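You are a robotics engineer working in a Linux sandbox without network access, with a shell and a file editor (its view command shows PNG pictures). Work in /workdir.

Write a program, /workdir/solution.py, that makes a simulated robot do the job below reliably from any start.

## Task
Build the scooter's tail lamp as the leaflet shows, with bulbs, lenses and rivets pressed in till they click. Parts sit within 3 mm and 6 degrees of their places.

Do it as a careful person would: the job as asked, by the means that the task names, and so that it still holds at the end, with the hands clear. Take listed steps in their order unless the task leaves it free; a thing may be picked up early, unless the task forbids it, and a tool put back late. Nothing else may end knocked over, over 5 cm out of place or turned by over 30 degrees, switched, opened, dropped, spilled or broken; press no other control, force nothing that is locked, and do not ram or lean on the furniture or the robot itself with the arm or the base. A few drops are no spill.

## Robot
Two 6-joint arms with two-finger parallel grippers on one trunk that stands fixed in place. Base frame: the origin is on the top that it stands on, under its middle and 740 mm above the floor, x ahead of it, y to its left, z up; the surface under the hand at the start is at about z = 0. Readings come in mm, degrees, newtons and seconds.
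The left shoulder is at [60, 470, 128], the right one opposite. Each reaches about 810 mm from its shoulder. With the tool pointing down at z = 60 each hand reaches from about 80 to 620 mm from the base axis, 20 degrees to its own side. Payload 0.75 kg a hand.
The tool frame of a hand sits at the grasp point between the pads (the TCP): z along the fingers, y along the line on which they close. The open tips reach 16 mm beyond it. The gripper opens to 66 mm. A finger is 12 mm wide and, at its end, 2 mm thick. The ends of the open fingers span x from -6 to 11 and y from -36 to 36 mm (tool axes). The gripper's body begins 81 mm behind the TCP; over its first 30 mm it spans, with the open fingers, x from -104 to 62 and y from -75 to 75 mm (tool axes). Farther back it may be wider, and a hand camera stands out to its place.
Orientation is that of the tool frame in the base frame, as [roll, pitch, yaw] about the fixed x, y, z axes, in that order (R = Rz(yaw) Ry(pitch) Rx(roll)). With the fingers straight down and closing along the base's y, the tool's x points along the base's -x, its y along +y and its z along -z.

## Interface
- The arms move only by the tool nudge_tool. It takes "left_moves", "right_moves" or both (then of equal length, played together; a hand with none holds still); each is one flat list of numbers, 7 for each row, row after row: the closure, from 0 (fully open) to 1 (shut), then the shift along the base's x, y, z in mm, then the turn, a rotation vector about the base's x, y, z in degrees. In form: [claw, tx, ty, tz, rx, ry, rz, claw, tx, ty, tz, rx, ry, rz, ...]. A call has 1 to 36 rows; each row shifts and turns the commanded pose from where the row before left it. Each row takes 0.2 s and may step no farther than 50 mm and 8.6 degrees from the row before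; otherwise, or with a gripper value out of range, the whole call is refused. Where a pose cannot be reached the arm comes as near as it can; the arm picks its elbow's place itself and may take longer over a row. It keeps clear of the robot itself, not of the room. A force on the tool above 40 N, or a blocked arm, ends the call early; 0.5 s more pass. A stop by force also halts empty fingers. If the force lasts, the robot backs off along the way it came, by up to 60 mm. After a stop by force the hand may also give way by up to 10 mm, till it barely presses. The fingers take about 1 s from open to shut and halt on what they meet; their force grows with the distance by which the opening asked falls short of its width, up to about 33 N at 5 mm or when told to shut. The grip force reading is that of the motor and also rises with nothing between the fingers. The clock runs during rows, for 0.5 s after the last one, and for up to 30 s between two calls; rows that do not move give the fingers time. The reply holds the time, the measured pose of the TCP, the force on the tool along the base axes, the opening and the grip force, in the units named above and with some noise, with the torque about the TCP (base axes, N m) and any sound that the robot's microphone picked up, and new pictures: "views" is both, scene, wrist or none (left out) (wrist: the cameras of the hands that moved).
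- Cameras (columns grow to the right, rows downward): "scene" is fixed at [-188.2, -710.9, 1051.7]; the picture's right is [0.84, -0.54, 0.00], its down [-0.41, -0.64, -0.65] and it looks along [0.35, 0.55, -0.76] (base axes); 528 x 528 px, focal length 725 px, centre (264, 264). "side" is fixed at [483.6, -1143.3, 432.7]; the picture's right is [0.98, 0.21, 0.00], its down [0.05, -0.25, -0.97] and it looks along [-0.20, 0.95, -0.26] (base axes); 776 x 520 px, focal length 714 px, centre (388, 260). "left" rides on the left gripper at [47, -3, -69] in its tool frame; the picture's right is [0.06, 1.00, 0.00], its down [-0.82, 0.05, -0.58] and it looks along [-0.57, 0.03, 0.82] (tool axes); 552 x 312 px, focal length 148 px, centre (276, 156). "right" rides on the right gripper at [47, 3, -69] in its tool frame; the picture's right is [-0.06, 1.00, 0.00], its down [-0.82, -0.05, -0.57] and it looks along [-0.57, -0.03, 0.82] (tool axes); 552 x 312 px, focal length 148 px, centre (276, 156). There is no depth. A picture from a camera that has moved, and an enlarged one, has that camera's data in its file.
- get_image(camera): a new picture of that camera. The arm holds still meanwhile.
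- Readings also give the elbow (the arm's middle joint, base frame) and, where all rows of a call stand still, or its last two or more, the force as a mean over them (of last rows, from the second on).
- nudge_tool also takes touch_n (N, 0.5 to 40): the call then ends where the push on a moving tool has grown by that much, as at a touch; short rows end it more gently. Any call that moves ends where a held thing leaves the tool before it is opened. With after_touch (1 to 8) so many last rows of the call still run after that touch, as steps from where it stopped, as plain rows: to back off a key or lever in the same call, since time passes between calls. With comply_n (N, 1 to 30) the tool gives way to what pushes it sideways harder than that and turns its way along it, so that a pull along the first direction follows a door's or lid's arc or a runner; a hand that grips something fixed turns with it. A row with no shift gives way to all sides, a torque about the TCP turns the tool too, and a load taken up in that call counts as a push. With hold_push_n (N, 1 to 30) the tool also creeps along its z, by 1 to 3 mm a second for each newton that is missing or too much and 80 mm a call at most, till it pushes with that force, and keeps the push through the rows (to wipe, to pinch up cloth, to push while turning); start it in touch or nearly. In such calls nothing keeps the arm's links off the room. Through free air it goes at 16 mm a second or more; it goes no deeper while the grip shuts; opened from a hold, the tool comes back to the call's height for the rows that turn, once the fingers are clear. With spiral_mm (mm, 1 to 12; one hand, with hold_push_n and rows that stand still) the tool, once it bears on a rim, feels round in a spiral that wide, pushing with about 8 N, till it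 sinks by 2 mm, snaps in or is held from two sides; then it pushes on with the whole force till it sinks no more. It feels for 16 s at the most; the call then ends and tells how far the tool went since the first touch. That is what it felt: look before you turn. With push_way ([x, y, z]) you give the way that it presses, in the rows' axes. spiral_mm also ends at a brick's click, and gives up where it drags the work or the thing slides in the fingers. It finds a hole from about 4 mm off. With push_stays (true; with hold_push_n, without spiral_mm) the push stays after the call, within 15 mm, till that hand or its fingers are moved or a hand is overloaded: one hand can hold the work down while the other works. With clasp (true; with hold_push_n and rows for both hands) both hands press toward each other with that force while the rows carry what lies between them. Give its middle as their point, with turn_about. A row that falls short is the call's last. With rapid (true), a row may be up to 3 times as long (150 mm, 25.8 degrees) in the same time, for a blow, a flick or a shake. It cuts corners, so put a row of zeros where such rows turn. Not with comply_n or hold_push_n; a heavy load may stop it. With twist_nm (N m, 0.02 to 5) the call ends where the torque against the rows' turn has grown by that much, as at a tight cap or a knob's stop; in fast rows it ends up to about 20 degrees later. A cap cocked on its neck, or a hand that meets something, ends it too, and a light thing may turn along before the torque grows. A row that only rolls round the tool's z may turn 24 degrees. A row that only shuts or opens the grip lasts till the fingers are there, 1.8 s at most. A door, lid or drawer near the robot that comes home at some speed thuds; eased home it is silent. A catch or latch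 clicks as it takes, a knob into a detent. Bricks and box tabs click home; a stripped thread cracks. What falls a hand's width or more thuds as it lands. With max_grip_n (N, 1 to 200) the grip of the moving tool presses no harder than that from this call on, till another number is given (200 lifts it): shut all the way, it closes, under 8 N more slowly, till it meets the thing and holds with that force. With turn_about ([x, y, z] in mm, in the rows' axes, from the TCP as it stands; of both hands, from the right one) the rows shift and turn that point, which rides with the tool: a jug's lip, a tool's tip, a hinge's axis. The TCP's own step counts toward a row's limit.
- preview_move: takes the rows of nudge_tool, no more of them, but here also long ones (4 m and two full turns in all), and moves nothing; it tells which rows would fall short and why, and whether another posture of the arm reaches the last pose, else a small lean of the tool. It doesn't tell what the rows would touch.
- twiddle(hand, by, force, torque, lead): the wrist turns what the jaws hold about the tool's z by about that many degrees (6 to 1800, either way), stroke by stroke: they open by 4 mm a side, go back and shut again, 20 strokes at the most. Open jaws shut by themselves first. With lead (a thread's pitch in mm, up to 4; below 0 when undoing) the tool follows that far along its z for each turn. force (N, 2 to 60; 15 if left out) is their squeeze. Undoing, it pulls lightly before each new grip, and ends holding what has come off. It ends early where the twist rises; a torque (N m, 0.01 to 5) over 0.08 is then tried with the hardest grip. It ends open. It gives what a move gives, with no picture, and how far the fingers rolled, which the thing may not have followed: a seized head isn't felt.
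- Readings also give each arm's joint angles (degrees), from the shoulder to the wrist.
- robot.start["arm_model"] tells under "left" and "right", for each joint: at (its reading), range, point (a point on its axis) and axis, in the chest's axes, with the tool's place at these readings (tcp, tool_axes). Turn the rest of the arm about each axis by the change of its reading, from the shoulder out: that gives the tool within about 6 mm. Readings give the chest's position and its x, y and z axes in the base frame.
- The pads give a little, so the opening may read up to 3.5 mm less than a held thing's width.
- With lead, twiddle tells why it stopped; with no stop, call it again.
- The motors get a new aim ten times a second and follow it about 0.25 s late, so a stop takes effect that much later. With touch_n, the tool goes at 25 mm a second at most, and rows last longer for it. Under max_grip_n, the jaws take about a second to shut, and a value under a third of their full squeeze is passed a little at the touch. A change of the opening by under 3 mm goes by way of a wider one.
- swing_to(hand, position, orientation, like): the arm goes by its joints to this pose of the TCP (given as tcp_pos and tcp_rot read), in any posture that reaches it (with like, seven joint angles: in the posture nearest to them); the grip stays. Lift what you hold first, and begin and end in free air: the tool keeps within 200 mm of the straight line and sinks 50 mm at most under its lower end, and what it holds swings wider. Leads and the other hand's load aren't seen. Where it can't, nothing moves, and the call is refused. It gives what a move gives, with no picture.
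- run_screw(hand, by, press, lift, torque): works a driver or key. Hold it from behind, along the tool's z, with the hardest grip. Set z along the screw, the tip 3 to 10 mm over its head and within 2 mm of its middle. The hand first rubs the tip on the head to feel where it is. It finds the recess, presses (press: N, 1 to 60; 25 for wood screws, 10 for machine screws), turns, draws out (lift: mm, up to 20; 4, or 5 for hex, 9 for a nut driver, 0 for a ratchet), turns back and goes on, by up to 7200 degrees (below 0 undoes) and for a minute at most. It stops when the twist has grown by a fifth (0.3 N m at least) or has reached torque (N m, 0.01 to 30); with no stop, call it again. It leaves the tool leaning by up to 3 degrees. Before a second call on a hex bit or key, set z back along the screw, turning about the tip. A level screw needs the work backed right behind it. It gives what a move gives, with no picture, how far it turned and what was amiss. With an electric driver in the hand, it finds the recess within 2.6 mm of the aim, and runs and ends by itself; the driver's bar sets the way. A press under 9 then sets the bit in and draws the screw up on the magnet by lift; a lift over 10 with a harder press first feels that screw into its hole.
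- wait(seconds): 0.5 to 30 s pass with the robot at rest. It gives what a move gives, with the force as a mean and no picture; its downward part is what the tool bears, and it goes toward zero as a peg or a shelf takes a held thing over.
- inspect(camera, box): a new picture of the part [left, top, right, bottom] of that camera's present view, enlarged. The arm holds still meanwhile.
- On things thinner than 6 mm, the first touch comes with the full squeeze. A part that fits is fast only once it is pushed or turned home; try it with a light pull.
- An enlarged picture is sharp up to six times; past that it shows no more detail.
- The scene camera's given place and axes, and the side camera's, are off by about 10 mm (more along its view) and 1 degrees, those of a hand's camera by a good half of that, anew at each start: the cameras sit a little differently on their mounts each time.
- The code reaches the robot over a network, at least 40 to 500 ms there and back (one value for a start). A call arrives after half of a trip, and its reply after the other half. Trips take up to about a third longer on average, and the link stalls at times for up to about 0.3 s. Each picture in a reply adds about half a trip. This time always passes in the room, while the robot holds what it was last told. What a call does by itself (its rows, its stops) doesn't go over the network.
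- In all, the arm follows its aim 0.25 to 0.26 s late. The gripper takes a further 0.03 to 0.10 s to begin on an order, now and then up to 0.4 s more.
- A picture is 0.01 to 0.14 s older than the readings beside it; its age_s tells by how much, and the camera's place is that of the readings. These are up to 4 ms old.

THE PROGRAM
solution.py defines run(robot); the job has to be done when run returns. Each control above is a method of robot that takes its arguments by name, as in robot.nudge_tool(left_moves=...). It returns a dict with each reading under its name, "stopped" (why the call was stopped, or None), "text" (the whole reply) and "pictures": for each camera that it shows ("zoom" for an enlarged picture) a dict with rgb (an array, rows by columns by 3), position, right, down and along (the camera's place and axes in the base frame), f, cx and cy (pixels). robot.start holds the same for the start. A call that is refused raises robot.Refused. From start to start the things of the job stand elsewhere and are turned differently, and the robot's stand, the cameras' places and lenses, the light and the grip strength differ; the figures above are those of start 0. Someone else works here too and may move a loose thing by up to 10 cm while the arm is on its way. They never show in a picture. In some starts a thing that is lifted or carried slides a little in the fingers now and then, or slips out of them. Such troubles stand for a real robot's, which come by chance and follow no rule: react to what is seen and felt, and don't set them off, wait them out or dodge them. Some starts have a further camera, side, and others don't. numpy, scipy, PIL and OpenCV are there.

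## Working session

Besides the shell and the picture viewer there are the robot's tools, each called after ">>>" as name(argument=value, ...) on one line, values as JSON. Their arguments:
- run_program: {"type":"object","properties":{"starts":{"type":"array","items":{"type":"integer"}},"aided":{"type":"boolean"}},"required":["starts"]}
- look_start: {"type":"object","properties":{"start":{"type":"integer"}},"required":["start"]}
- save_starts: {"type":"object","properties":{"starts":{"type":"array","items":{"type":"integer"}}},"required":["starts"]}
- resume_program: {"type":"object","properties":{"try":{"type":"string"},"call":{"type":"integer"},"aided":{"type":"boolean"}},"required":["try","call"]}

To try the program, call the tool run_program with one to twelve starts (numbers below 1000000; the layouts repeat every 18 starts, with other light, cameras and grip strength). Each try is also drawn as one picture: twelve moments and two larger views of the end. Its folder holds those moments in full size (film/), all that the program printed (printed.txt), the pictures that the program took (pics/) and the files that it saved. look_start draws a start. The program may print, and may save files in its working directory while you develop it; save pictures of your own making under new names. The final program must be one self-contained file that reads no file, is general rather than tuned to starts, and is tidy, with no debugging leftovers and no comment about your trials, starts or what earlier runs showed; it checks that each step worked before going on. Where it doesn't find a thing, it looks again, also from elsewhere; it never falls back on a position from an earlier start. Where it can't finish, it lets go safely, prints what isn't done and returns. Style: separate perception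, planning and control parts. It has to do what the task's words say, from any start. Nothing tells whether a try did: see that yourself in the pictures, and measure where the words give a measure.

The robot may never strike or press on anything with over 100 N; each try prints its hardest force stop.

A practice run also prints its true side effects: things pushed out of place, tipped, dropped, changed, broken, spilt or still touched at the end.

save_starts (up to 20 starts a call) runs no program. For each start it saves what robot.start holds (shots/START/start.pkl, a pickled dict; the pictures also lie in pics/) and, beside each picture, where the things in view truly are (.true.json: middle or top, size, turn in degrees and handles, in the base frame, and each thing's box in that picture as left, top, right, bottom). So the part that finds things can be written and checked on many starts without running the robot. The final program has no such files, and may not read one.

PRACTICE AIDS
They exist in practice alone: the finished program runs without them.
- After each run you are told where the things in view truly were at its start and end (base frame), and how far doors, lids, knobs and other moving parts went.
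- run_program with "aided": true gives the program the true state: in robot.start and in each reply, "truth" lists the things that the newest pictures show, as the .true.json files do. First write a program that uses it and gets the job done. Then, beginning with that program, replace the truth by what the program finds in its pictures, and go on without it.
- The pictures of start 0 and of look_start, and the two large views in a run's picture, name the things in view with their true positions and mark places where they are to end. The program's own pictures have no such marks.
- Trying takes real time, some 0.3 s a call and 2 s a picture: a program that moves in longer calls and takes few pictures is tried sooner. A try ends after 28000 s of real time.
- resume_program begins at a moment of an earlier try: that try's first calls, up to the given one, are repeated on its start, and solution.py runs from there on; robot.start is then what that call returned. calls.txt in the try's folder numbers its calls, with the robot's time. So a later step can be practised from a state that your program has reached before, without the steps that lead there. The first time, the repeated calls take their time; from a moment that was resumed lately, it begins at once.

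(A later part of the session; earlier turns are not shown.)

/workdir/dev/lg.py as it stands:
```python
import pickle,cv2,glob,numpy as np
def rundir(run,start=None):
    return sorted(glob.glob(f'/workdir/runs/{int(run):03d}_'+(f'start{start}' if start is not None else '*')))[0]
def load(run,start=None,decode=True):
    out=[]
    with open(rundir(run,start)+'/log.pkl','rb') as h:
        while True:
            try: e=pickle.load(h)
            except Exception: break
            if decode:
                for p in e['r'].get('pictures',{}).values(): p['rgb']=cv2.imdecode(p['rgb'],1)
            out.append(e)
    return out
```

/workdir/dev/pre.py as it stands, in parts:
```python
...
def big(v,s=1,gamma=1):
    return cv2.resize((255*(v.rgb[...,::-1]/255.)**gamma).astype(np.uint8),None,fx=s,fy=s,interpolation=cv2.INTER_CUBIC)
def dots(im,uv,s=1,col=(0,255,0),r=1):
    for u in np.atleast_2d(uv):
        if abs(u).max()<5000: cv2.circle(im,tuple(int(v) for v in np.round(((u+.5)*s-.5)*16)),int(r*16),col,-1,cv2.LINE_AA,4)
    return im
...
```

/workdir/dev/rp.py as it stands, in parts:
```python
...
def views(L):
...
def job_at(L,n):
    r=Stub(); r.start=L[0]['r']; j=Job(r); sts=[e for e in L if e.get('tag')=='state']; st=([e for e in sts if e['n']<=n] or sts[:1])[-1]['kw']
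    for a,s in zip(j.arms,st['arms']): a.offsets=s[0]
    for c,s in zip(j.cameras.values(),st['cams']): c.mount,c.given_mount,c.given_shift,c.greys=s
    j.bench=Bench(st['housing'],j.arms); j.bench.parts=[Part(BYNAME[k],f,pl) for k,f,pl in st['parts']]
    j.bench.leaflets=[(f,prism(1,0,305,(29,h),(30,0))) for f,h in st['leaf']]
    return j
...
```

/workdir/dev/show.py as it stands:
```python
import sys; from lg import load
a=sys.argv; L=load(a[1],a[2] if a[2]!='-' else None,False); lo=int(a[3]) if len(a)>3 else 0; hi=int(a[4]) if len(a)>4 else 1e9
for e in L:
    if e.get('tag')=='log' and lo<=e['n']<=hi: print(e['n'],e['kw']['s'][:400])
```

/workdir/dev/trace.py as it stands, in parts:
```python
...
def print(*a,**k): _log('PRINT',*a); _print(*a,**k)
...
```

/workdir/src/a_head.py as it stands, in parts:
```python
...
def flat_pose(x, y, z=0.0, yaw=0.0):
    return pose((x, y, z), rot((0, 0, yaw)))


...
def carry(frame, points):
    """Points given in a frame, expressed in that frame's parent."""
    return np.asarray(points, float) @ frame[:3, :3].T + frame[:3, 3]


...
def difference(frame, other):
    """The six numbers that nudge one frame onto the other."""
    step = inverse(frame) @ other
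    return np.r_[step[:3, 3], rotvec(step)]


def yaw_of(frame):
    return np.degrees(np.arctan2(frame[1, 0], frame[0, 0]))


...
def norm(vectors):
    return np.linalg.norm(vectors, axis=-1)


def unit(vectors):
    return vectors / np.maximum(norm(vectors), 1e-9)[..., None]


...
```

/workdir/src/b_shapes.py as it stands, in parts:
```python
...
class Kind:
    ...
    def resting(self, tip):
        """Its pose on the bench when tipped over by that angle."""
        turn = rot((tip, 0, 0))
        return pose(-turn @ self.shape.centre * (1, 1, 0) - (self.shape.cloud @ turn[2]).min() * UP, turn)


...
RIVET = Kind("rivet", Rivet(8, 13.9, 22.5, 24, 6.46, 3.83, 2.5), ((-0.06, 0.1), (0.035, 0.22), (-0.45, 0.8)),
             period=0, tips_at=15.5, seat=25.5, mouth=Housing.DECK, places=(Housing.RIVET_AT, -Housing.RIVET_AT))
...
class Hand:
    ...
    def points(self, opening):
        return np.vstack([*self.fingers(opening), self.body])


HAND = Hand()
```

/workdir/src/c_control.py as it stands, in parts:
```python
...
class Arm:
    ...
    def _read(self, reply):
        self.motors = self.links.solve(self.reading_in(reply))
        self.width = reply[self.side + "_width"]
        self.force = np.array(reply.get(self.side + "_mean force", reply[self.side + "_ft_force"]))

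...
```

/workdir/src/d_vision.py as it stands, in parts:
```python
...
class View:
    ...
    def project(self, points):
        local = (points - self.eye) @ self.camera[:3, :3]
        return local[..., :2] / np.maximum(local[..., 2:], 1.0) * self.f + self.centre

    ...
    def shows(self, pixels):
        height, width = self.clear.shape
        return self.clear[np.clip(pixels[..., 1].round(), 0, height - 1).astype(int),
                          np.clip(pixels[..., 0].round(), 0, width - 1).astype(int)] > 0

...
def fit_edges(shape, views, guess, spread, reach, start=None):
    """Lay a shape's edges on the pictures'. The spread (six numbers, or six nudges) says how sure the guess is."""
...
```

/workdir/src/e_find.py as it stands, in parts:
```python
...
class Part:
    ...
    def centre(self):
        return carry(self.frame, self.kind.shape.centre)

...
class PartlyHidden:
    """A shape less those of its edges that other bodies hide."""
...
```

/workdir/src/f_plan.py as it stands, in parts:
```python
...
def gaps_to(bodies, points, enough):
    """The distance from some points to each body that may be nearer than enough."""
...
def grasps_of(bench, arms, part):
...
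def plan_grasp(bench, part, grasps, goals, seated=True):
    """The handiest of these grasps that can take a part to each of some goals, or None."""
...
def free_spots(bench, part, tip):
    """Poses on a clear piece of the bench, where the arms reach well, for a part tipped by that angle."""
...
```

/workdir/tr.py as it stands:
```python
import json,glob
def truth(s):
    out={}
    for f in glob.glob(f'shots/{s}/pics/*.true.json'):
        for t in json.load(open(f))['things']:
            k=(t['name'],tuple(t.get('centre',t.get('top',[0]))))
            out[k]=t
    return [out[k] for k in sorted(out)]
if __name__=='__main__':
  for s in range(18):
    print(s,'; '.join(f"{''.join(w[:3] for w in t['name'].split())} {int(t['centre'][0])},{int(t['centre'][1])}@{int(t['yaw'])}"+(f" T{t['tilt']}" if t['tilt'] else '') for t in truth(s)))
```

View /workdir/v/a.png

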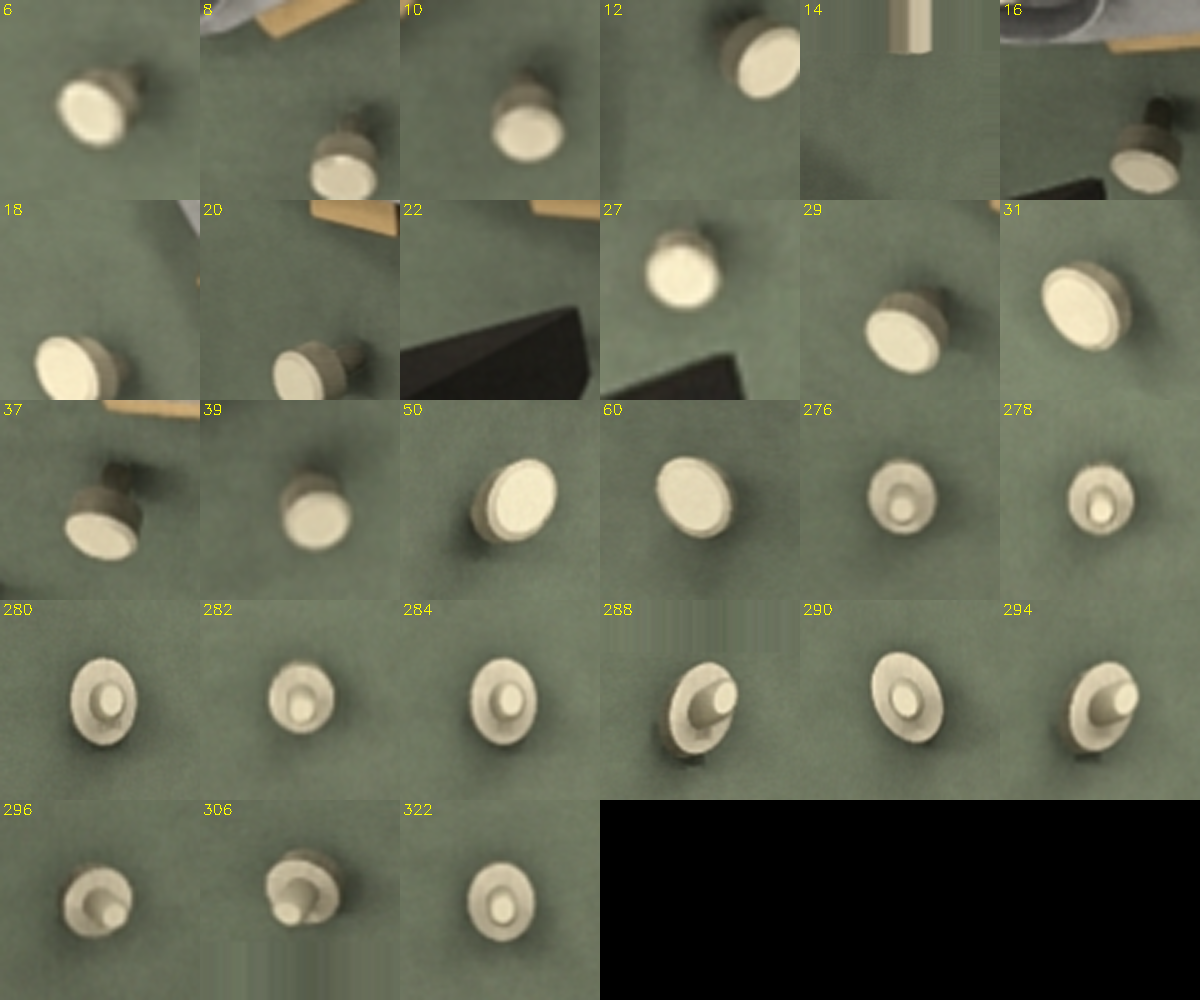

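```bash
cd /workdir && cat > dev/t1.py <<'E'
from rp import *
L=load('17','44'); V=views(L)
for v in V:
    if 60<v.n<276:
        s=[bool(v.shows(v.project(np.array(P)))) for P in ([345,-129,12.],[438,-165,12.])]
        if any(s): print(v.n,s)
j=job_at(L,60)
for p in j.bench.parts: print(p.kind.name,p.centre.round(),round(yaw_of(p.frame)))
R=[p for p in j.bench.parts if p.kind is RIVET and p.centre[0]>300][0]
for e in L:
    if e['name']=='nudge_tool' and 50<e['n']<276:
        a=[a for a in j.arms if a.side+'_moves' in e['kw']][0]; a._read(e['r'])
        g=gaps_to(R.bodies,carry(a.tool,HAND.points(a.width)),40.).min(initial=40)
        if g<30 or e['r'].get('heard'): print(e['n'],round(e['r']['time_s']),round(g,1),e['r'].get('heard'))
E
./py dev/t1.py; ls runs/017_start44/film
```

```text
201 [True, True]
216 [True, False]
224 [True, False]
272 [True, False]
274 [True, False]
surround [492. -57.   7.] 84
orange lens [395. 212.  20.] 0
red lens [331.  77.  23.] 32
orange lens [496. 149.  21.] 0
round reflector [247. 226.   9.] 0
clear bulb [ 425. -334.   19.] 0
clear bulb [132. -72.  18.] 0
long reflector [176. 112.   8.] 48
round reflector [326. 181.   8.] 0
orange bulb [ 397. -185.   16.] 0
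rivet [ 346. -128.   12.] 0
orange bulb [ 187. -117.   16.] 0
rivet [  84. -209.   12.] 0
136 304 40.0 snap
154 345 40.0 snap
173 386 40.0 snap
189 418 40.0 snap
205 454 40.0 snap
219 483 40.0 snap
234 513 40.0 snap
266 583 40.0 snap
00_0s.png
01_44s.png
02_102s.png
03_183s.png
04_289s.png
05_407s.png
06_630s.png
07_863s.png
08_1067s.png
09_1257s.png
10_1575s.png
11_1764s.png
```

```bash
cd /workdir && cat > dev/t1.py <<'E'
from rp import *
L=load('17','44'); V=views(L)
ims=[]
for v in V:
    if v.n in (201,216,224,272):
        ims.append(dots(big(v),v.project(np.array([[345,-129,12.],[438,-165,12.]])),1,(0,255,0),2))
F=[cv2.resize(cv2.imread(f'runs/017_start44/film/{n}.png')[200:356,60:336],(552,312)) for n in ('03_183s','04_289s','05_407s','06_630s')]
ims=[cv2.resize(i,(552,312)) for i in ims]+F
cv2.imwrite('v/a.png',np.vstack([np.hstack(ims[i:i+2]) for i in range(0,8,2)]))
E
./py dev/t1.py
```

```text
(no output)
```

View /workdir/v/a.png

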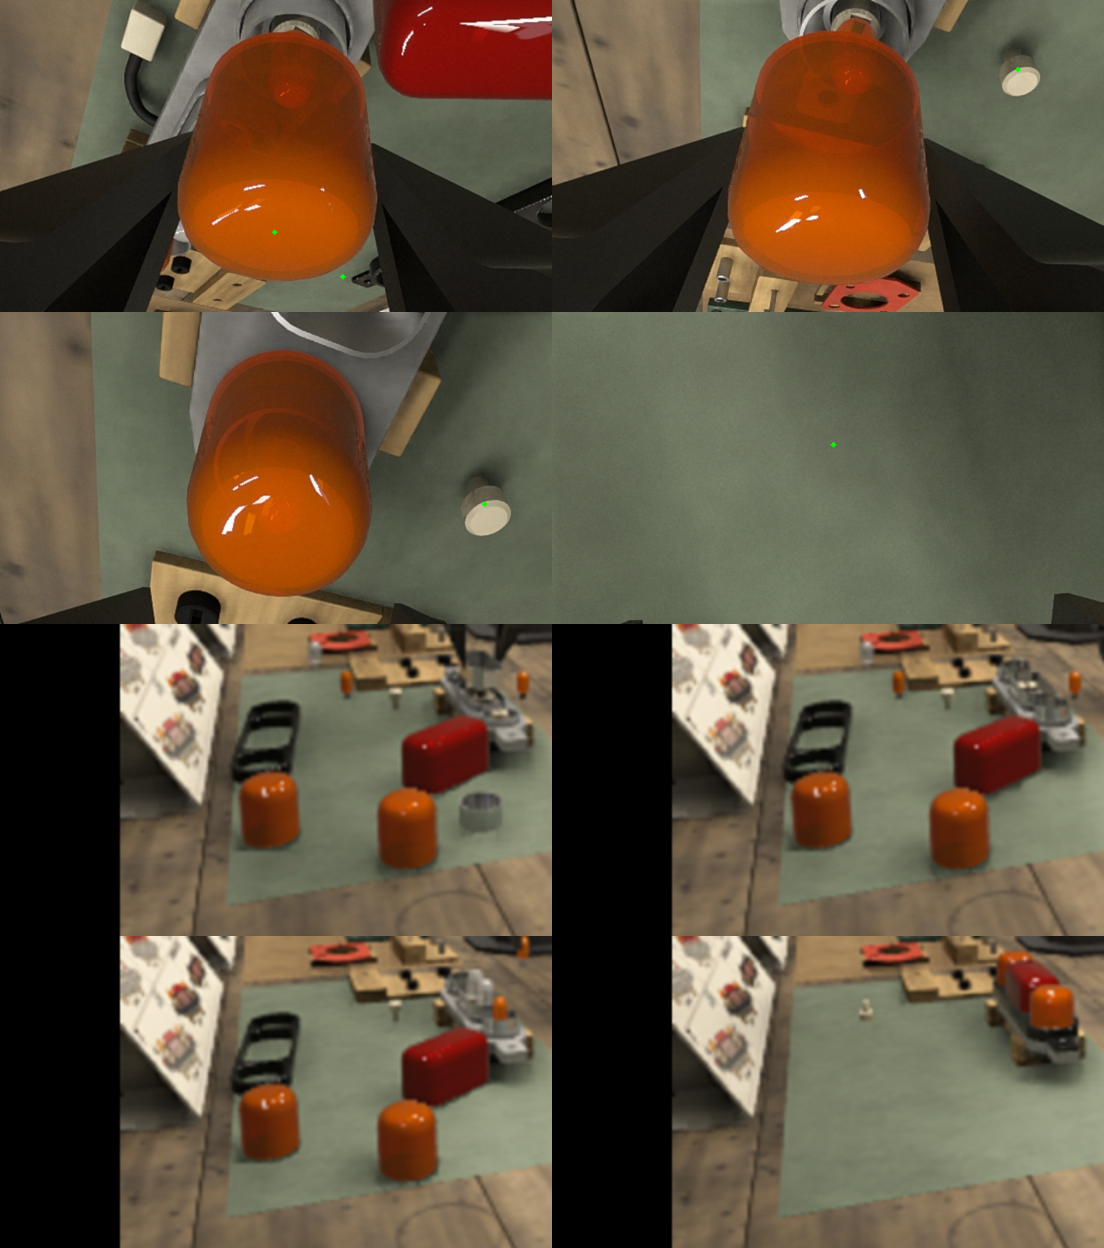

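```bash
cd /workdir && cat > dev/t1.py <<'E'
from rp import *
L=load('17','44',False)
j=job_at(L,276); b=j.bench
b.parts=[p for p in b.parts if p.place is not None]
p=Part(RIVET,flat_pose(438,-165)@RIVET.resting(180)); b.parts.append(p)
G=grasps_of(b,j.arms,p); print(len(G),sorted(round(g.cost) for g in G)[:5])
seat=b.seat(RIVET,117.)
for spot in itertools.islice(free_spots(b,p,90),10):
    g=plan_grasp(b,p,G,[spot],False); m=Part(RIVET,spot); G2=grasps_of(b,j.arms,m); g2=plan_grasp(b,m,G2,[seat])
    print(spot[:3,3],round(yaw_of(spot)),g and g.cost,len(G2),g2 and g2.cost)
E
./py dev/t1.py
```

```text
82 [5, 5, 5, 5, 5]
[340.  12.   8.] 0 36.428989562128976 12 None
[331.51   8.49   8.  ] 45 None 16 None
[328.   0.   8.] 90 None 10 None
[331.51  -8.49   8.  ] 135 None 16 16.00613756590971
[340. -12.   8.] 180 None 20 19.05270476372388
[348.49   8.49   8.  ] -45 22.23038098827797 5 None
[340. -18.   8.] 0 None 11 None
[331.51 -21.51   8.  ] 45 None 16 None
[328. -30.   8.] 90 None 11 None
[331.51 -38.49   8.  ] 135 None 16 16.527490708189358
```

```bash
cd /workdir && ./py dev/show.py 17 44 551 600 | head; cat > dev/t1.py <<'E'
from lg import load
import glob,re
for d in sorted(glob.glob('/workdir/runs/01[2-9]_*')):
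    r,s=re.findall(r'(\d+)_start(\d+)',d)[0]
    try: L=load(str(int(r)),s,False)
    except Exception as x: continue
    out=[];k=''
    for e in L:
        if e.get('tag')=='log':
            t=e['kw']['s']
            if t.startswith('=='): k=t[3:]
            if 'not where' in t or 'left the' in t: out.append((e['n'],t[6:40]))
            if t.startswith('inhand') and 'None' not in t:
                v=[float(x) for x in t.split()[1:7]]
                if max(abs(v[0]),abs(v[2]))>3 or abs(v[4])>5: out.append((e['n'],k,v[0],v[2],v[4]))
    if out: print(r,s,out[:5])
E
./py dev/t1.py; cat dev/dry.py
```

```text
551 find 13 views want 1 got 1 [('rivet', '438 -164 12', '0', '0.84')]
554 locate None sup 0.34/0.34/0.34#7
554 PRINT rivet: it is not where it was
554 == rivet
558 find 2 views want 1 got 0 []
566 find 4 views want 1 got 0 []
593 find 13 views want 1 got 0 []
014 36 [(173, 'orange bulb', 3.6, -0.6, -0.2)]
014 48 [(291, 'surround: stopped in row 10 (right'), (363, 'rivet: it is not where it was')]
015 38 [(216, 'orange lens: it is not where it wa'), (222, 'orange lens: it is not where it wa')]
015 39 [(76, 'long reflector: it is not where it'), (131, 'clear bulb: it is not where it was'), (162, 'clear bulb: it is not where it was')]
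015 40 [(215, 'orange lens: it is not where it wa')]
015 41 [(76, 'long reflector: it is not where it')]
015 42 [(99, 'round reflector', 1.0, 4.3, -2.3), (116, 'round reflector', 0.7, 5.1, 0.2), (246, 'orange lens: it is not where it wa'), (252, 'orange lens: it is not where it wa')]
017 44 [(272, 'rivet: it is not where it was'), (554, 'rivet: it is not where it was')]
017 47 [(91, 'round reflector: it is not where i')]
017 49 [(203, 'orange lens', 1.2, 5.8, -4.3)]
017 52 [(291, 'red lens: it is not where it was')]
"""offline logic run: perception replaced by truth"""
from fake import *
from tr import truth
import os
KN=kinds()
def dry(n,mod=None):
    F=Fake(n); T=truth(n); hy=10 if n in(4,5) else -40
    S.Arm._give=lambda s,m:(np.zeros(6),np.zeros(6)); S.Arm.STIFFNESS=np.full(6,1e9)
    def cal(j):
        for a in j.arms: a.renew_command(); a.move(j.parking(a))
        j.bench=S.Bench(S.flat_pose(263.4,hy,0,90),j.arms); F.job=j
    def survey(j):
        j.look_down(j.SURVEY); j.bench.parts=[S.Part(KN[t['name']],S.flat_pose(*t['centre'][:2],t['foot_top_z'][0],t['yaw'])) for t in T if t['name'] in KN]
        s=j.bench.loose(S.SURROUND)[0]; x={1:546,4:536,9:514,10:523,11:544,12:544,14:554,15:544,7:516,17:535,0:545}.get(n,s.cloud[:,0].max()+18)
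        j.bench.leaflets=[(S.flat_pose(x-3,-40-57*(n==15)+40*(n==11))@S.pose(rotation=S.rot((0,27,0))),S.prism(1,0,305,(29,214),(30,0)))]
        if mod: mod(j)
    S.Job.calibrate=cal; S.Job.survey=survey; S.locate=lambda p,*a:p.frame; S.locate_in_hand=lambda k,v,h,b:h; S.sits_at=lambda *a:True
    S.Load.gripped=True; S.Arm.clicked=True
    d=f'/tmp/dry{n}'; os.makedirs(d,exist_ok=True); os.chdir(d); S.run(F); os.chdir('/workdir')
    out=[]
    with open(d+'/log.pkl','rb') as h:
        while True:
            try: e=pickle.load(h)
            except Exception: break
            if e.get('tag')=='log': out.append(e['kw']['s'])
    return out
if __name__=='__main__':
  for n in map(int,sys.argv[1:]):
    o=dry(n); print(n,[(s.split()[1][0]+s.split()[6]+':'+s.split()[8]) if s.startswith('took') else s for s in o if s.startswith(('took','PUT','cpu'))])
```

```bash
cd /workdir && ./py dev/show.py 14 48 286 400 | cut -c1-170 | head -40;  ./py dev/rp.py 14 48 288 293 | grep -v '    '; ./py dev/show.py 15 39 125 190 | cut -c1-150| head -12
```

```text
288 locate 0.4 -0.6 -1.8 -0.0 -0.0 -0.1 z 1.1 like 0.72 sup 0.83/0.83/0.81#2
290 took right 443 -48 8 lean 10 cost 7.0 w 54.0
291 PRINT surround: stopped in row 10 (right hand): the held thing left the tool; the commanded pose is now the measured one
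295 == surround
299 find 2 views tip (0,) want 2 got 1 [('surround', '438 -51 10')]
301 locate 0.3 -0.6 -2.1 -0.0 -0.0 -0.1 z 1.0 like 0.72 sup 0.84/0.84/0.83#2
303 took right 438 -51 7 lean 10 cost 6.9 w 54.0
306 inhand -0.2 -0.1 -0.8 0.2 0.2 -0.1 sup 0.90/0.90/0.90#1
312 pressed surround err -0.1 -0.6 0.8 u -0 uv 0.1 -0.6 right []
315 sits surround sup 0.67/0.67/0.67#1
315 == rivet
317 locate 0.3 -0.7 -0.4 -0.0 -0.0 -0.0 z -0.0 like 0.92 sup 0.84/0.84/0.84#2
320 took right 76 -262 12 lean 10 cost 7.8 w 14.4
323 inhand -0.1 -0.2 -0.5 0.0 0.1 -0.0 sup 0.69/0.74/0.74#4
331 pressed rivet err 0.4 -0.9 0.7 u -117 uv -0.4 -0.9 right ['snap']
334 sits rivet sup 0.84/0.84/0.84#1
334 == rivet
361 find 13 views tip (0,) want 1 got 0 []
361 find 13 views tip (90,) want 1 got 1 [('rivet', '549 482 9')]
363 locate None sup 0.31/0.32/0.22#7
363 PRINT rivet: it is not where it was
363 == rivet
367 find 2 views tip (0,) want 1 got 0 []
367 find 2 views tip (90,) want 1 got 1 [('rivet', '624 682 8')]
367 PRINT rivet: there is no way to take it
367 == rivet
371 find 2 views tip (0,) want 1 got 0 []
371 find 2 views tip (90,) want 1 got 1 [('rivet', '787 733 8')]
371 PRINT rivet: there is no way to take it
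371 == rivet
375 find 2 views tip (0,) want 1 got 1 [('rivet', '877 588 11')]
375 PRINT rivet: there is no way to take it
375 == rivet
378 PRINT rivet: stopped in row 5 (left hand): the force on the tool passed its limit at 55 N (the readings are from after the stop); the commanded pose is now the measur
380 == rivet
383 PRINT rivet: stopped in row 5 (left hand): the force on the tool passed its limit at 46 N (the readings are from after the stop); the commanded pose is now the measur
385 == rivet
388 PRINT rivet: stopped in row 5 (left hand): the force on the tool passed its limit at 45 N (the readings are from after the stop); the commanded pose is now the measur
390 == rivet
393 PRINT rivet: stopped in row 5 (left hand): the force on the tool passed its limit at 48 N (the readings are from after the stop); the commanded pose is now the measur
289 r 13 sum [  1.5   1.5 -54.5] pad [442.1 -49.2  11.8] w 65.8 F [-2. -2. -2.] q [ 46.  57.  48.   8.  67. -48.]  
290 r 3 sum [0. 0. 0.] pad [443.1 -49.2  14.4] w 54.0 F [-3. -3. -0.] q [ 46.  57.  48.   7.  67. -48.]  
291 r 10 sum [-0.6 -2.  60. ] pad [442.4 -48.6  71.7] w 0.0 F [3. 2. 1.] q [ 46.  54.  43.   7.  75. -47.]  stopped in row 10 (right hand): the held thing left the tool
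292 r 3 sum [0. 0. 0.] pad [441.6 -48.9  71.9] w 62.2 F [ 1.  0. -0.] q [ 46.  54.  43.   7.  76. -47.]  
293 r 8 sum [-1.3 -0.8 26.1] pad [441.7 -48.6 101.2] w 62.2 F [3. 3. 1.] q [ 46.  53.  38.   7.  81. -46.]  
127 sits round reflector sup 0.82/0.82/0.82#1
127 == clear bulb
129 locate 1.3 0.1 1.1 -0.0 -0.0 126.8 z -1.4 like 0.98 sup 0.94/0.94/0.63#14
131 locate None sup 0.76/0.76/0.34#2
131 PRINT clear bulb: it is not where it was
131 == clear bulb
134 locate -0.3 2.1 -1.2 -0.0 0.0 83.1 z -1.1 like 0.97 sup 0.88/0.88/0.59#14
137 locate -1.7 -0.1 1.1 -0.0 -0.0 179.6 z -0.0 like 1.00 sup 1.00/1.00/0.96#14
140 locate -1.4 -0.3 -1.2 0.0 0.0 -179.2 z -1.2 like 1.00 sup 0.96/0.96/0.91#14
143 locate -1.4 -0.3 1.4 0.0 0.0 -0.7 z 0.2 like 1.00 sup 1.00/1.00/0.95#14
145 took right 117 -58 21 lean 10 cost 7.8 w 18.1
148 inhand 0.3 0.1 0.5 -0.7 0.3 -0.4 sup 0.90/0.90/0.84#2
```

```bash
cd /workdir && cat > dev/t1.py <<'E'
from lg import load
import glob,re,collections
C=collections.Counter()
for d in sorted(glob.glob('/workdir/runs/0*_*')):
    r,s=re.findall(r'(\d+)_start(\d+)',d)[0]
    try: L=load(str(int(r)),s,False)
    except Exception as x: continue
    seq=[]
    for e in L:
        h=e['r'].get('heard')
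        if h: C[e['name'],str(h)]+=1; seq.append((e['n'],h))
    if any('pop' in str(h) for _,h in seq): print(r,s,' '.join(f'{n}:{h}' for n,h in seq))
print(C)
E
./py dev/t1.py
```

```text
011 0 21:snap 28:pop
012 3 127:snap 131:pop 150:snap 171:snap 191:snap 195:pop 205:snap 227:snap 266:snap 290:snap 312:snap 361:snap 386:snap
012 8 128:snap 132:pop 143:snap 166:snap 192:snap 195:pop 207:snap 229:snap 273:snap 296:snap 319:snap 368:snap 372:pop 381:snap 405:snap
014 45 141:snap 159:snap 179:snap 199:snap 243:snap 261:snap 281:snap 328:snap 329:pop 330:pop 337:snap 355:snap
017 47 138:snap 152:snap 170:snap 185:snap 209:snap 233:snap 250:snap 284:snap 300:snap 311:pop 325:snap 335:pop 349:snap
017 49 133:snap 149:snap 166:snap 181:snap 207:snap 222:snap 236:snap 271:snap 286:snap 299:pop 307:snap
017 52 137:snap 155:snap 169:snap 187:snap 204:snap 219:snap 235:snap 257:pop 266:snap 282:snap
Counter({('nudge_tool', 'snap'): 189, ('nudge_tool', 'pop'): 12})
```

```bash
cd /workdir && ./py dev/show.py 17 47 284 | cut -c1-150; ./py dev/show.py 17 49 286 | cut -c1-150;  ./py dev/rp.py 14 45 326 339 | cut -c1-150
```

```text
285 pressed rivet err 0.0 0.5 0.5 u 117 uv -0.0 -0.5 left ['snap']
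288 sits rivet sup 0.98/0.98/0.98#1
288 == rivet
291 locate -1.9 0.8 0.5 0.0 -0.0 0.0 z 0.9 like 0.95 sup 0.93/0.93/0.93#2
293 took right 181 -163 13 lean 10 cost 7.4 w 14.5
296 inhand 0.0 0.0 -0.6 0.2 -0.3 -0.1 sup 0.69/0.78/0.78#10
302 pressed rivet err 0.3 1.6 0.6 u -117 uv -0.3 1.6 right ['snap']
305 sits rivet sup 0.82/0.82/0.82#1
307 sits red lens sup 1.00/1.00/1.00#1
307 sits surround sup 0.80/0.80/0.80#1
307 sits orange lens sup 0.85/0.85/0.85#1
307 NOTSITS orange lens sup 0.95/0.95/0.95#1
307 sits rivet sup 0.70/0.70/0.70#1
307 sits rivet sup 0.71/0.71/0.71#1
307 == orange lens
309 locate 1.3 -0.2 -0.9 -1.3 -1.4 0.0 z 33.5 like 0.66 sup 0.88/0.88/0.88#1
311 took right 264 -117 57 lean 10 cost 9.6 w 44.4
314 inhand -0.2 -0.2 -0.8 -0.5 2.1 0.2 sup 0.84/0.84/0.84#1
321 inhand -0.2 -0.1 0.3 -0.2 0.9 0.1 sup 0.79/0.79/0.79#1
326 pressed orange lens err -0.7 0.8 -0.5 u -76 uv 0.8 0.6 right ['snap']
329 sits orange lens sup 0.88/0.88/0.88#1
331 sits red lens sup 1.00/1.00/1.00#1
331 sits surround sup 0.83/0.83/0.83#1
331 sits orange lens sup 0.79/0.79/0.79#1
331 NOTSITS orange lens sup 0.90/0.90/0.90#1
331 sits rivet sup 0.78/0.78/0.78#1
331 sits rivet sup 0.73/0.73/0.73#1
331 == orange lens
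333 locate 0.6 -0.4 -0.6 -1.3 -0.4 -0.0 z 33.8 like 0.62 sup 0.94/0.94/0.94#1
335 took right 264 -118 58 lean 10 cost 9.3 w 44.5
338 inhand -0.1 -0.2 -0.6 -1.0 0.9 0.1 sup 0.81/0.81/0.81#1
345 inhand -0.1 -0.1 0.1 -0.1 0.1 -0.2 sup 0.77/0.77/0.77#1
350 pressed orange lens err -0.5 0.8 -0.2 u -76 uv 0.7 0.7 right ['snap']
353 sits orange lens sup 0.83/0.83/0.83#1
355 sits red lens sup 1.00/1.00/1.00#1
355 sits surround sup 0.81/0.81/0.81#1
355 sits orange lens sup 0.84/0.84/0.84#1
355 sits orange lens sup 0.87/0.87/0.87#1
355 sits rivet sup 0.74/0.74/0.74#1
355 sits rivet sup 0.78/0.78/0.78#1
356 PRINT The tail lamp is built.
356 cpu 145
288 pressed rivet err 0.7 -0.9 0.6 u -117 uv -0.7 -0.9 right ['snap']
291 sits rivet sup 0.77/0.77/0.77#1
293 sits surround sup 0.72/0.72/0.72#1
293 sits orange lens sup 0.87/0.87/0.87#1
293 NOTSITS red lens sup 1.00/1.00/1.00#1
293 sits orange lens sup 0.77/0.77/0.77#1
293 sits rivet sup 0.69/0.69/0.69#1
293 sits rivet sup 0.74/0.74/0.74#1
293 == red lens
296 locate -1.6 0.4 -1.6 0.8 -0.2 -0.0 z 31.0 like 0.80 sup 0.97/0.97/0.97#1
298 took left 264 -40 55 lean 10 cost 11.5 w 44.8
301 inhand 1.2 -0.3 -2.7 -0.3 -0.1 0.1 sup 0.64/0.68/0.66#36
308 pressed red lens err -0.1 -0.2 0.9 u 0 uv -0.1 0.2 left ['snap']
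311 sits red lens sup 0.89/0.89/0.89#1
313 sits surround sup 0.78/0.78/0.78#1
313 sits orange lens sup 0.84/0.84/0.84#1
313 sits red lens sup 0.86/0.86/0.86#1
313 sits orange lens sup 0.83/0.83/0.83#1
313 sits rivet sup 0.73/0.73/0.73#1
313 sits rivet sup 0.68/0.68/0.68#1
314 PRINT The tail lamp is built.
314 cpu 133
326 r 8 sum [ 0.1  0.1 -7.6] pad [ 258.1 -158.    49.7] w 14.5 F [-1.  1. -1.] q [ 55.  17. 107.   8.  46. -37.]  
327 r 3 sum [ 0.   0.  -3.2] pad [ 258.5 -157.5   48.5] w 14.5 F [0. 1. 2.] q [ 55.  17. 107.   8.  46. -37.]  
328 r 4 sum [ -4.2  -6.2 -10.8] pad [ 258.2 -157.4   47.5] w 14.5 F [3. 4. 7.] q [ 55.  17. 107.   8.  45. -37.] snap 
329 r 3 sum [ 4.2  6.1 11. ] pad [ 258.4 -157.6   47.8] w 14.5 F [2. 2. 2.] q [ 55.  17. 107.   8.  45. -37.] pop 
329     pressed rivet err 0.0 -0.2 0.4 u -117 uv -0.0 -0.2 right ['snap', 'pop']
330 r 21 sum [ -3.1 234.7  42.1] pad [256.2  77.1  79.5] w 14.5 F [-1. -3. -1.] q [ 69.  55.  40.   4.  74. -19.] pop 
331     inhand 0.1 -0.0 -0.0 0.4 -2.5 -0.1 sup 0.80/0.80/0.80#1
332 r 8 sum [  0.2   1.1 -22.1] pad [257.8  75.5  55.5] w 14.5 F [-0. -0. -1.] q [ 69.  58.  38.   3.  76. -19.]  
333 r 5 sum [ 0. -0.  0.] pad [258.4  77.5  61.5] w 14.5 F [-0.  2.  2.] q [ 69.  57.  38.   3.  75. -19.]  
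334 r 8 sum [-0.  -0.4 -1.7] pad [258.8  76.   54. ] w 14.5 F [3. 6. 0.] q [ 69.  58.  39.   3.  75. -19.]  
335 r 10 sum [-0.4  0.9  5. ] pad [256.7  77.7  63. ] w 14.5 F [-2. -5. -1.] q [ 69.  58.  37.   3.  76. -18.]  
336 r 11 sum [  0.5  -0.3 -10.8] pad [258.8  76.2  50.4] w 14.5 F [-1. -1. -1.] q [ 69.  58.  39.   3.  74. -19.]  
337 r 4 sum [ 0.1  0.1 -3.2] pad [258.9  76.5  47.5] w 14.5 F [ 0.  1. -2.] q [ 69.  58.  39.   3.  74. -19.] snap 
338 r 4 sum [ -2.1  -5.8 -22. ] pad [258.9  76.5  47.3] w 14.5 F [1. 2. 9.] q [ 69.  58.  40.   3.  73. -19.]  
339 r 3 sum [ 2.6  5.6 22. ] pad [258.9  76.4  47.5] w 14.5 F [-0.  0. -3.] q [ 69.  57.  40.   3.  73. -19.]  
339     pressed rivet err 0.1 -0.6 0.2 u 117 uv -0.1 -0.6 right ['snap']
```

```bash
cd /workdir && cat > dev/t1.py <<'E'
from rp import *
L=load('14','45',False)
print([e['r']['text'][-200:] for e in L if e['n']==329 and e['name']=='nudge_tool'])
R={}
for s in (44,47,49,50,52,53,57,69):
    L=load('17',str(s)); V=views(L)
    for v in V:
        for f in v.fits:
            if f['what']=='sits':
                j=job_at(L,v.n); p=Part(BYNAME[f['kind']],f['guess'])
                bodies=j.bench.fixed+[b for q in j.bench.parts if not(q.kind is p.kind and norm(q.centre-p.centre)<5) for b in q.bodies]
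                fit=fit_edges(PartlyHidden(p.kind.shape.plain,p.frame,bodies),[v],p.frame,(1.5,)*6,2.5)
                d=Part(p.kind,fit.frame).centre-p.centre; u=unit(p.centre-v.eye)
                R.setdefault((p.kind.name,len(v.fits)>1),[]).append((norm(d-u*(d@u)),abs(d@u),norm(difference(p.frame,fit.frame)[3:]),-fit.support))
for k,r in R.items(): r=np.array(r); r=r[r[:,3]<-.2]; print(k,len(r),np.median(r,0),r.max(0))
E
./py dev/t1.py
```

```text
["w: [110.9, -396.8, 421.2]\nright joints allow a turn about the tool's z of: [210.0, -130.0]\nchest position: [-0.0, 0.2, 128.1]\nchest axes: [[1.0, 0.0, 0.0], [0.0, 1.0, 0.0], [0.0, 0.0, 1.0]]\nheard: pop"]
('long reflector', False) 8 [ 0.33  0.44  0.42 -0.69] [ 0.77  1.95  2.02 -0.57]
('round reflector', False) 16 [ 0.6   0.17  0.2  -0.8 ] [ 1.15  0.85  0.51 -0.65]
('clear bulb', False) 16 [ 0.2   0.18  0.26 -0.94] [ 0.43  0.65  0.63 -0.74]
('orange bulb', False) 16 [ 0.45  0.16  0.34 -0.96] [ 1.25  1.1   0.7  -0.88]
('orange lens', False) 18 [ 0.25  0.25  0.44 -0.95] [ 1.    0.62  1.07 -0.83]
('red lens', False) 9 [ 0.26  0.6   0.85 -0.85] [ 0.55  2.59  1.31 -0.82]
('surround', False) 8 [ 0.5   0.53  0.47 -0.86] [ 0.66  1.92  0.88 -0.79]
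('rivet', False) 15 [ 0.35  0.6   0.13 -0.84] [ 1.34  1.18  0.28 -0.53]
('red lens', True) 9 [ 0.25  2.26  0.82 -1.  ] [ 0.72  3.04  1.75 -0.75]
('surround', True) 10 [ 0.48  1.26  0.5  -0.79] [ 1.17  1.55  1.28 -0.66]
('orange lens', True) 20 [ 0.29  2.29  0.48 -0.86] [ 0.77  3.19  0.98 -0.77]
('rivet', True) 20 [ 0.21  0.55  0.44 -0.73] [ 0.61  1.2   0.71 -0.68]
```

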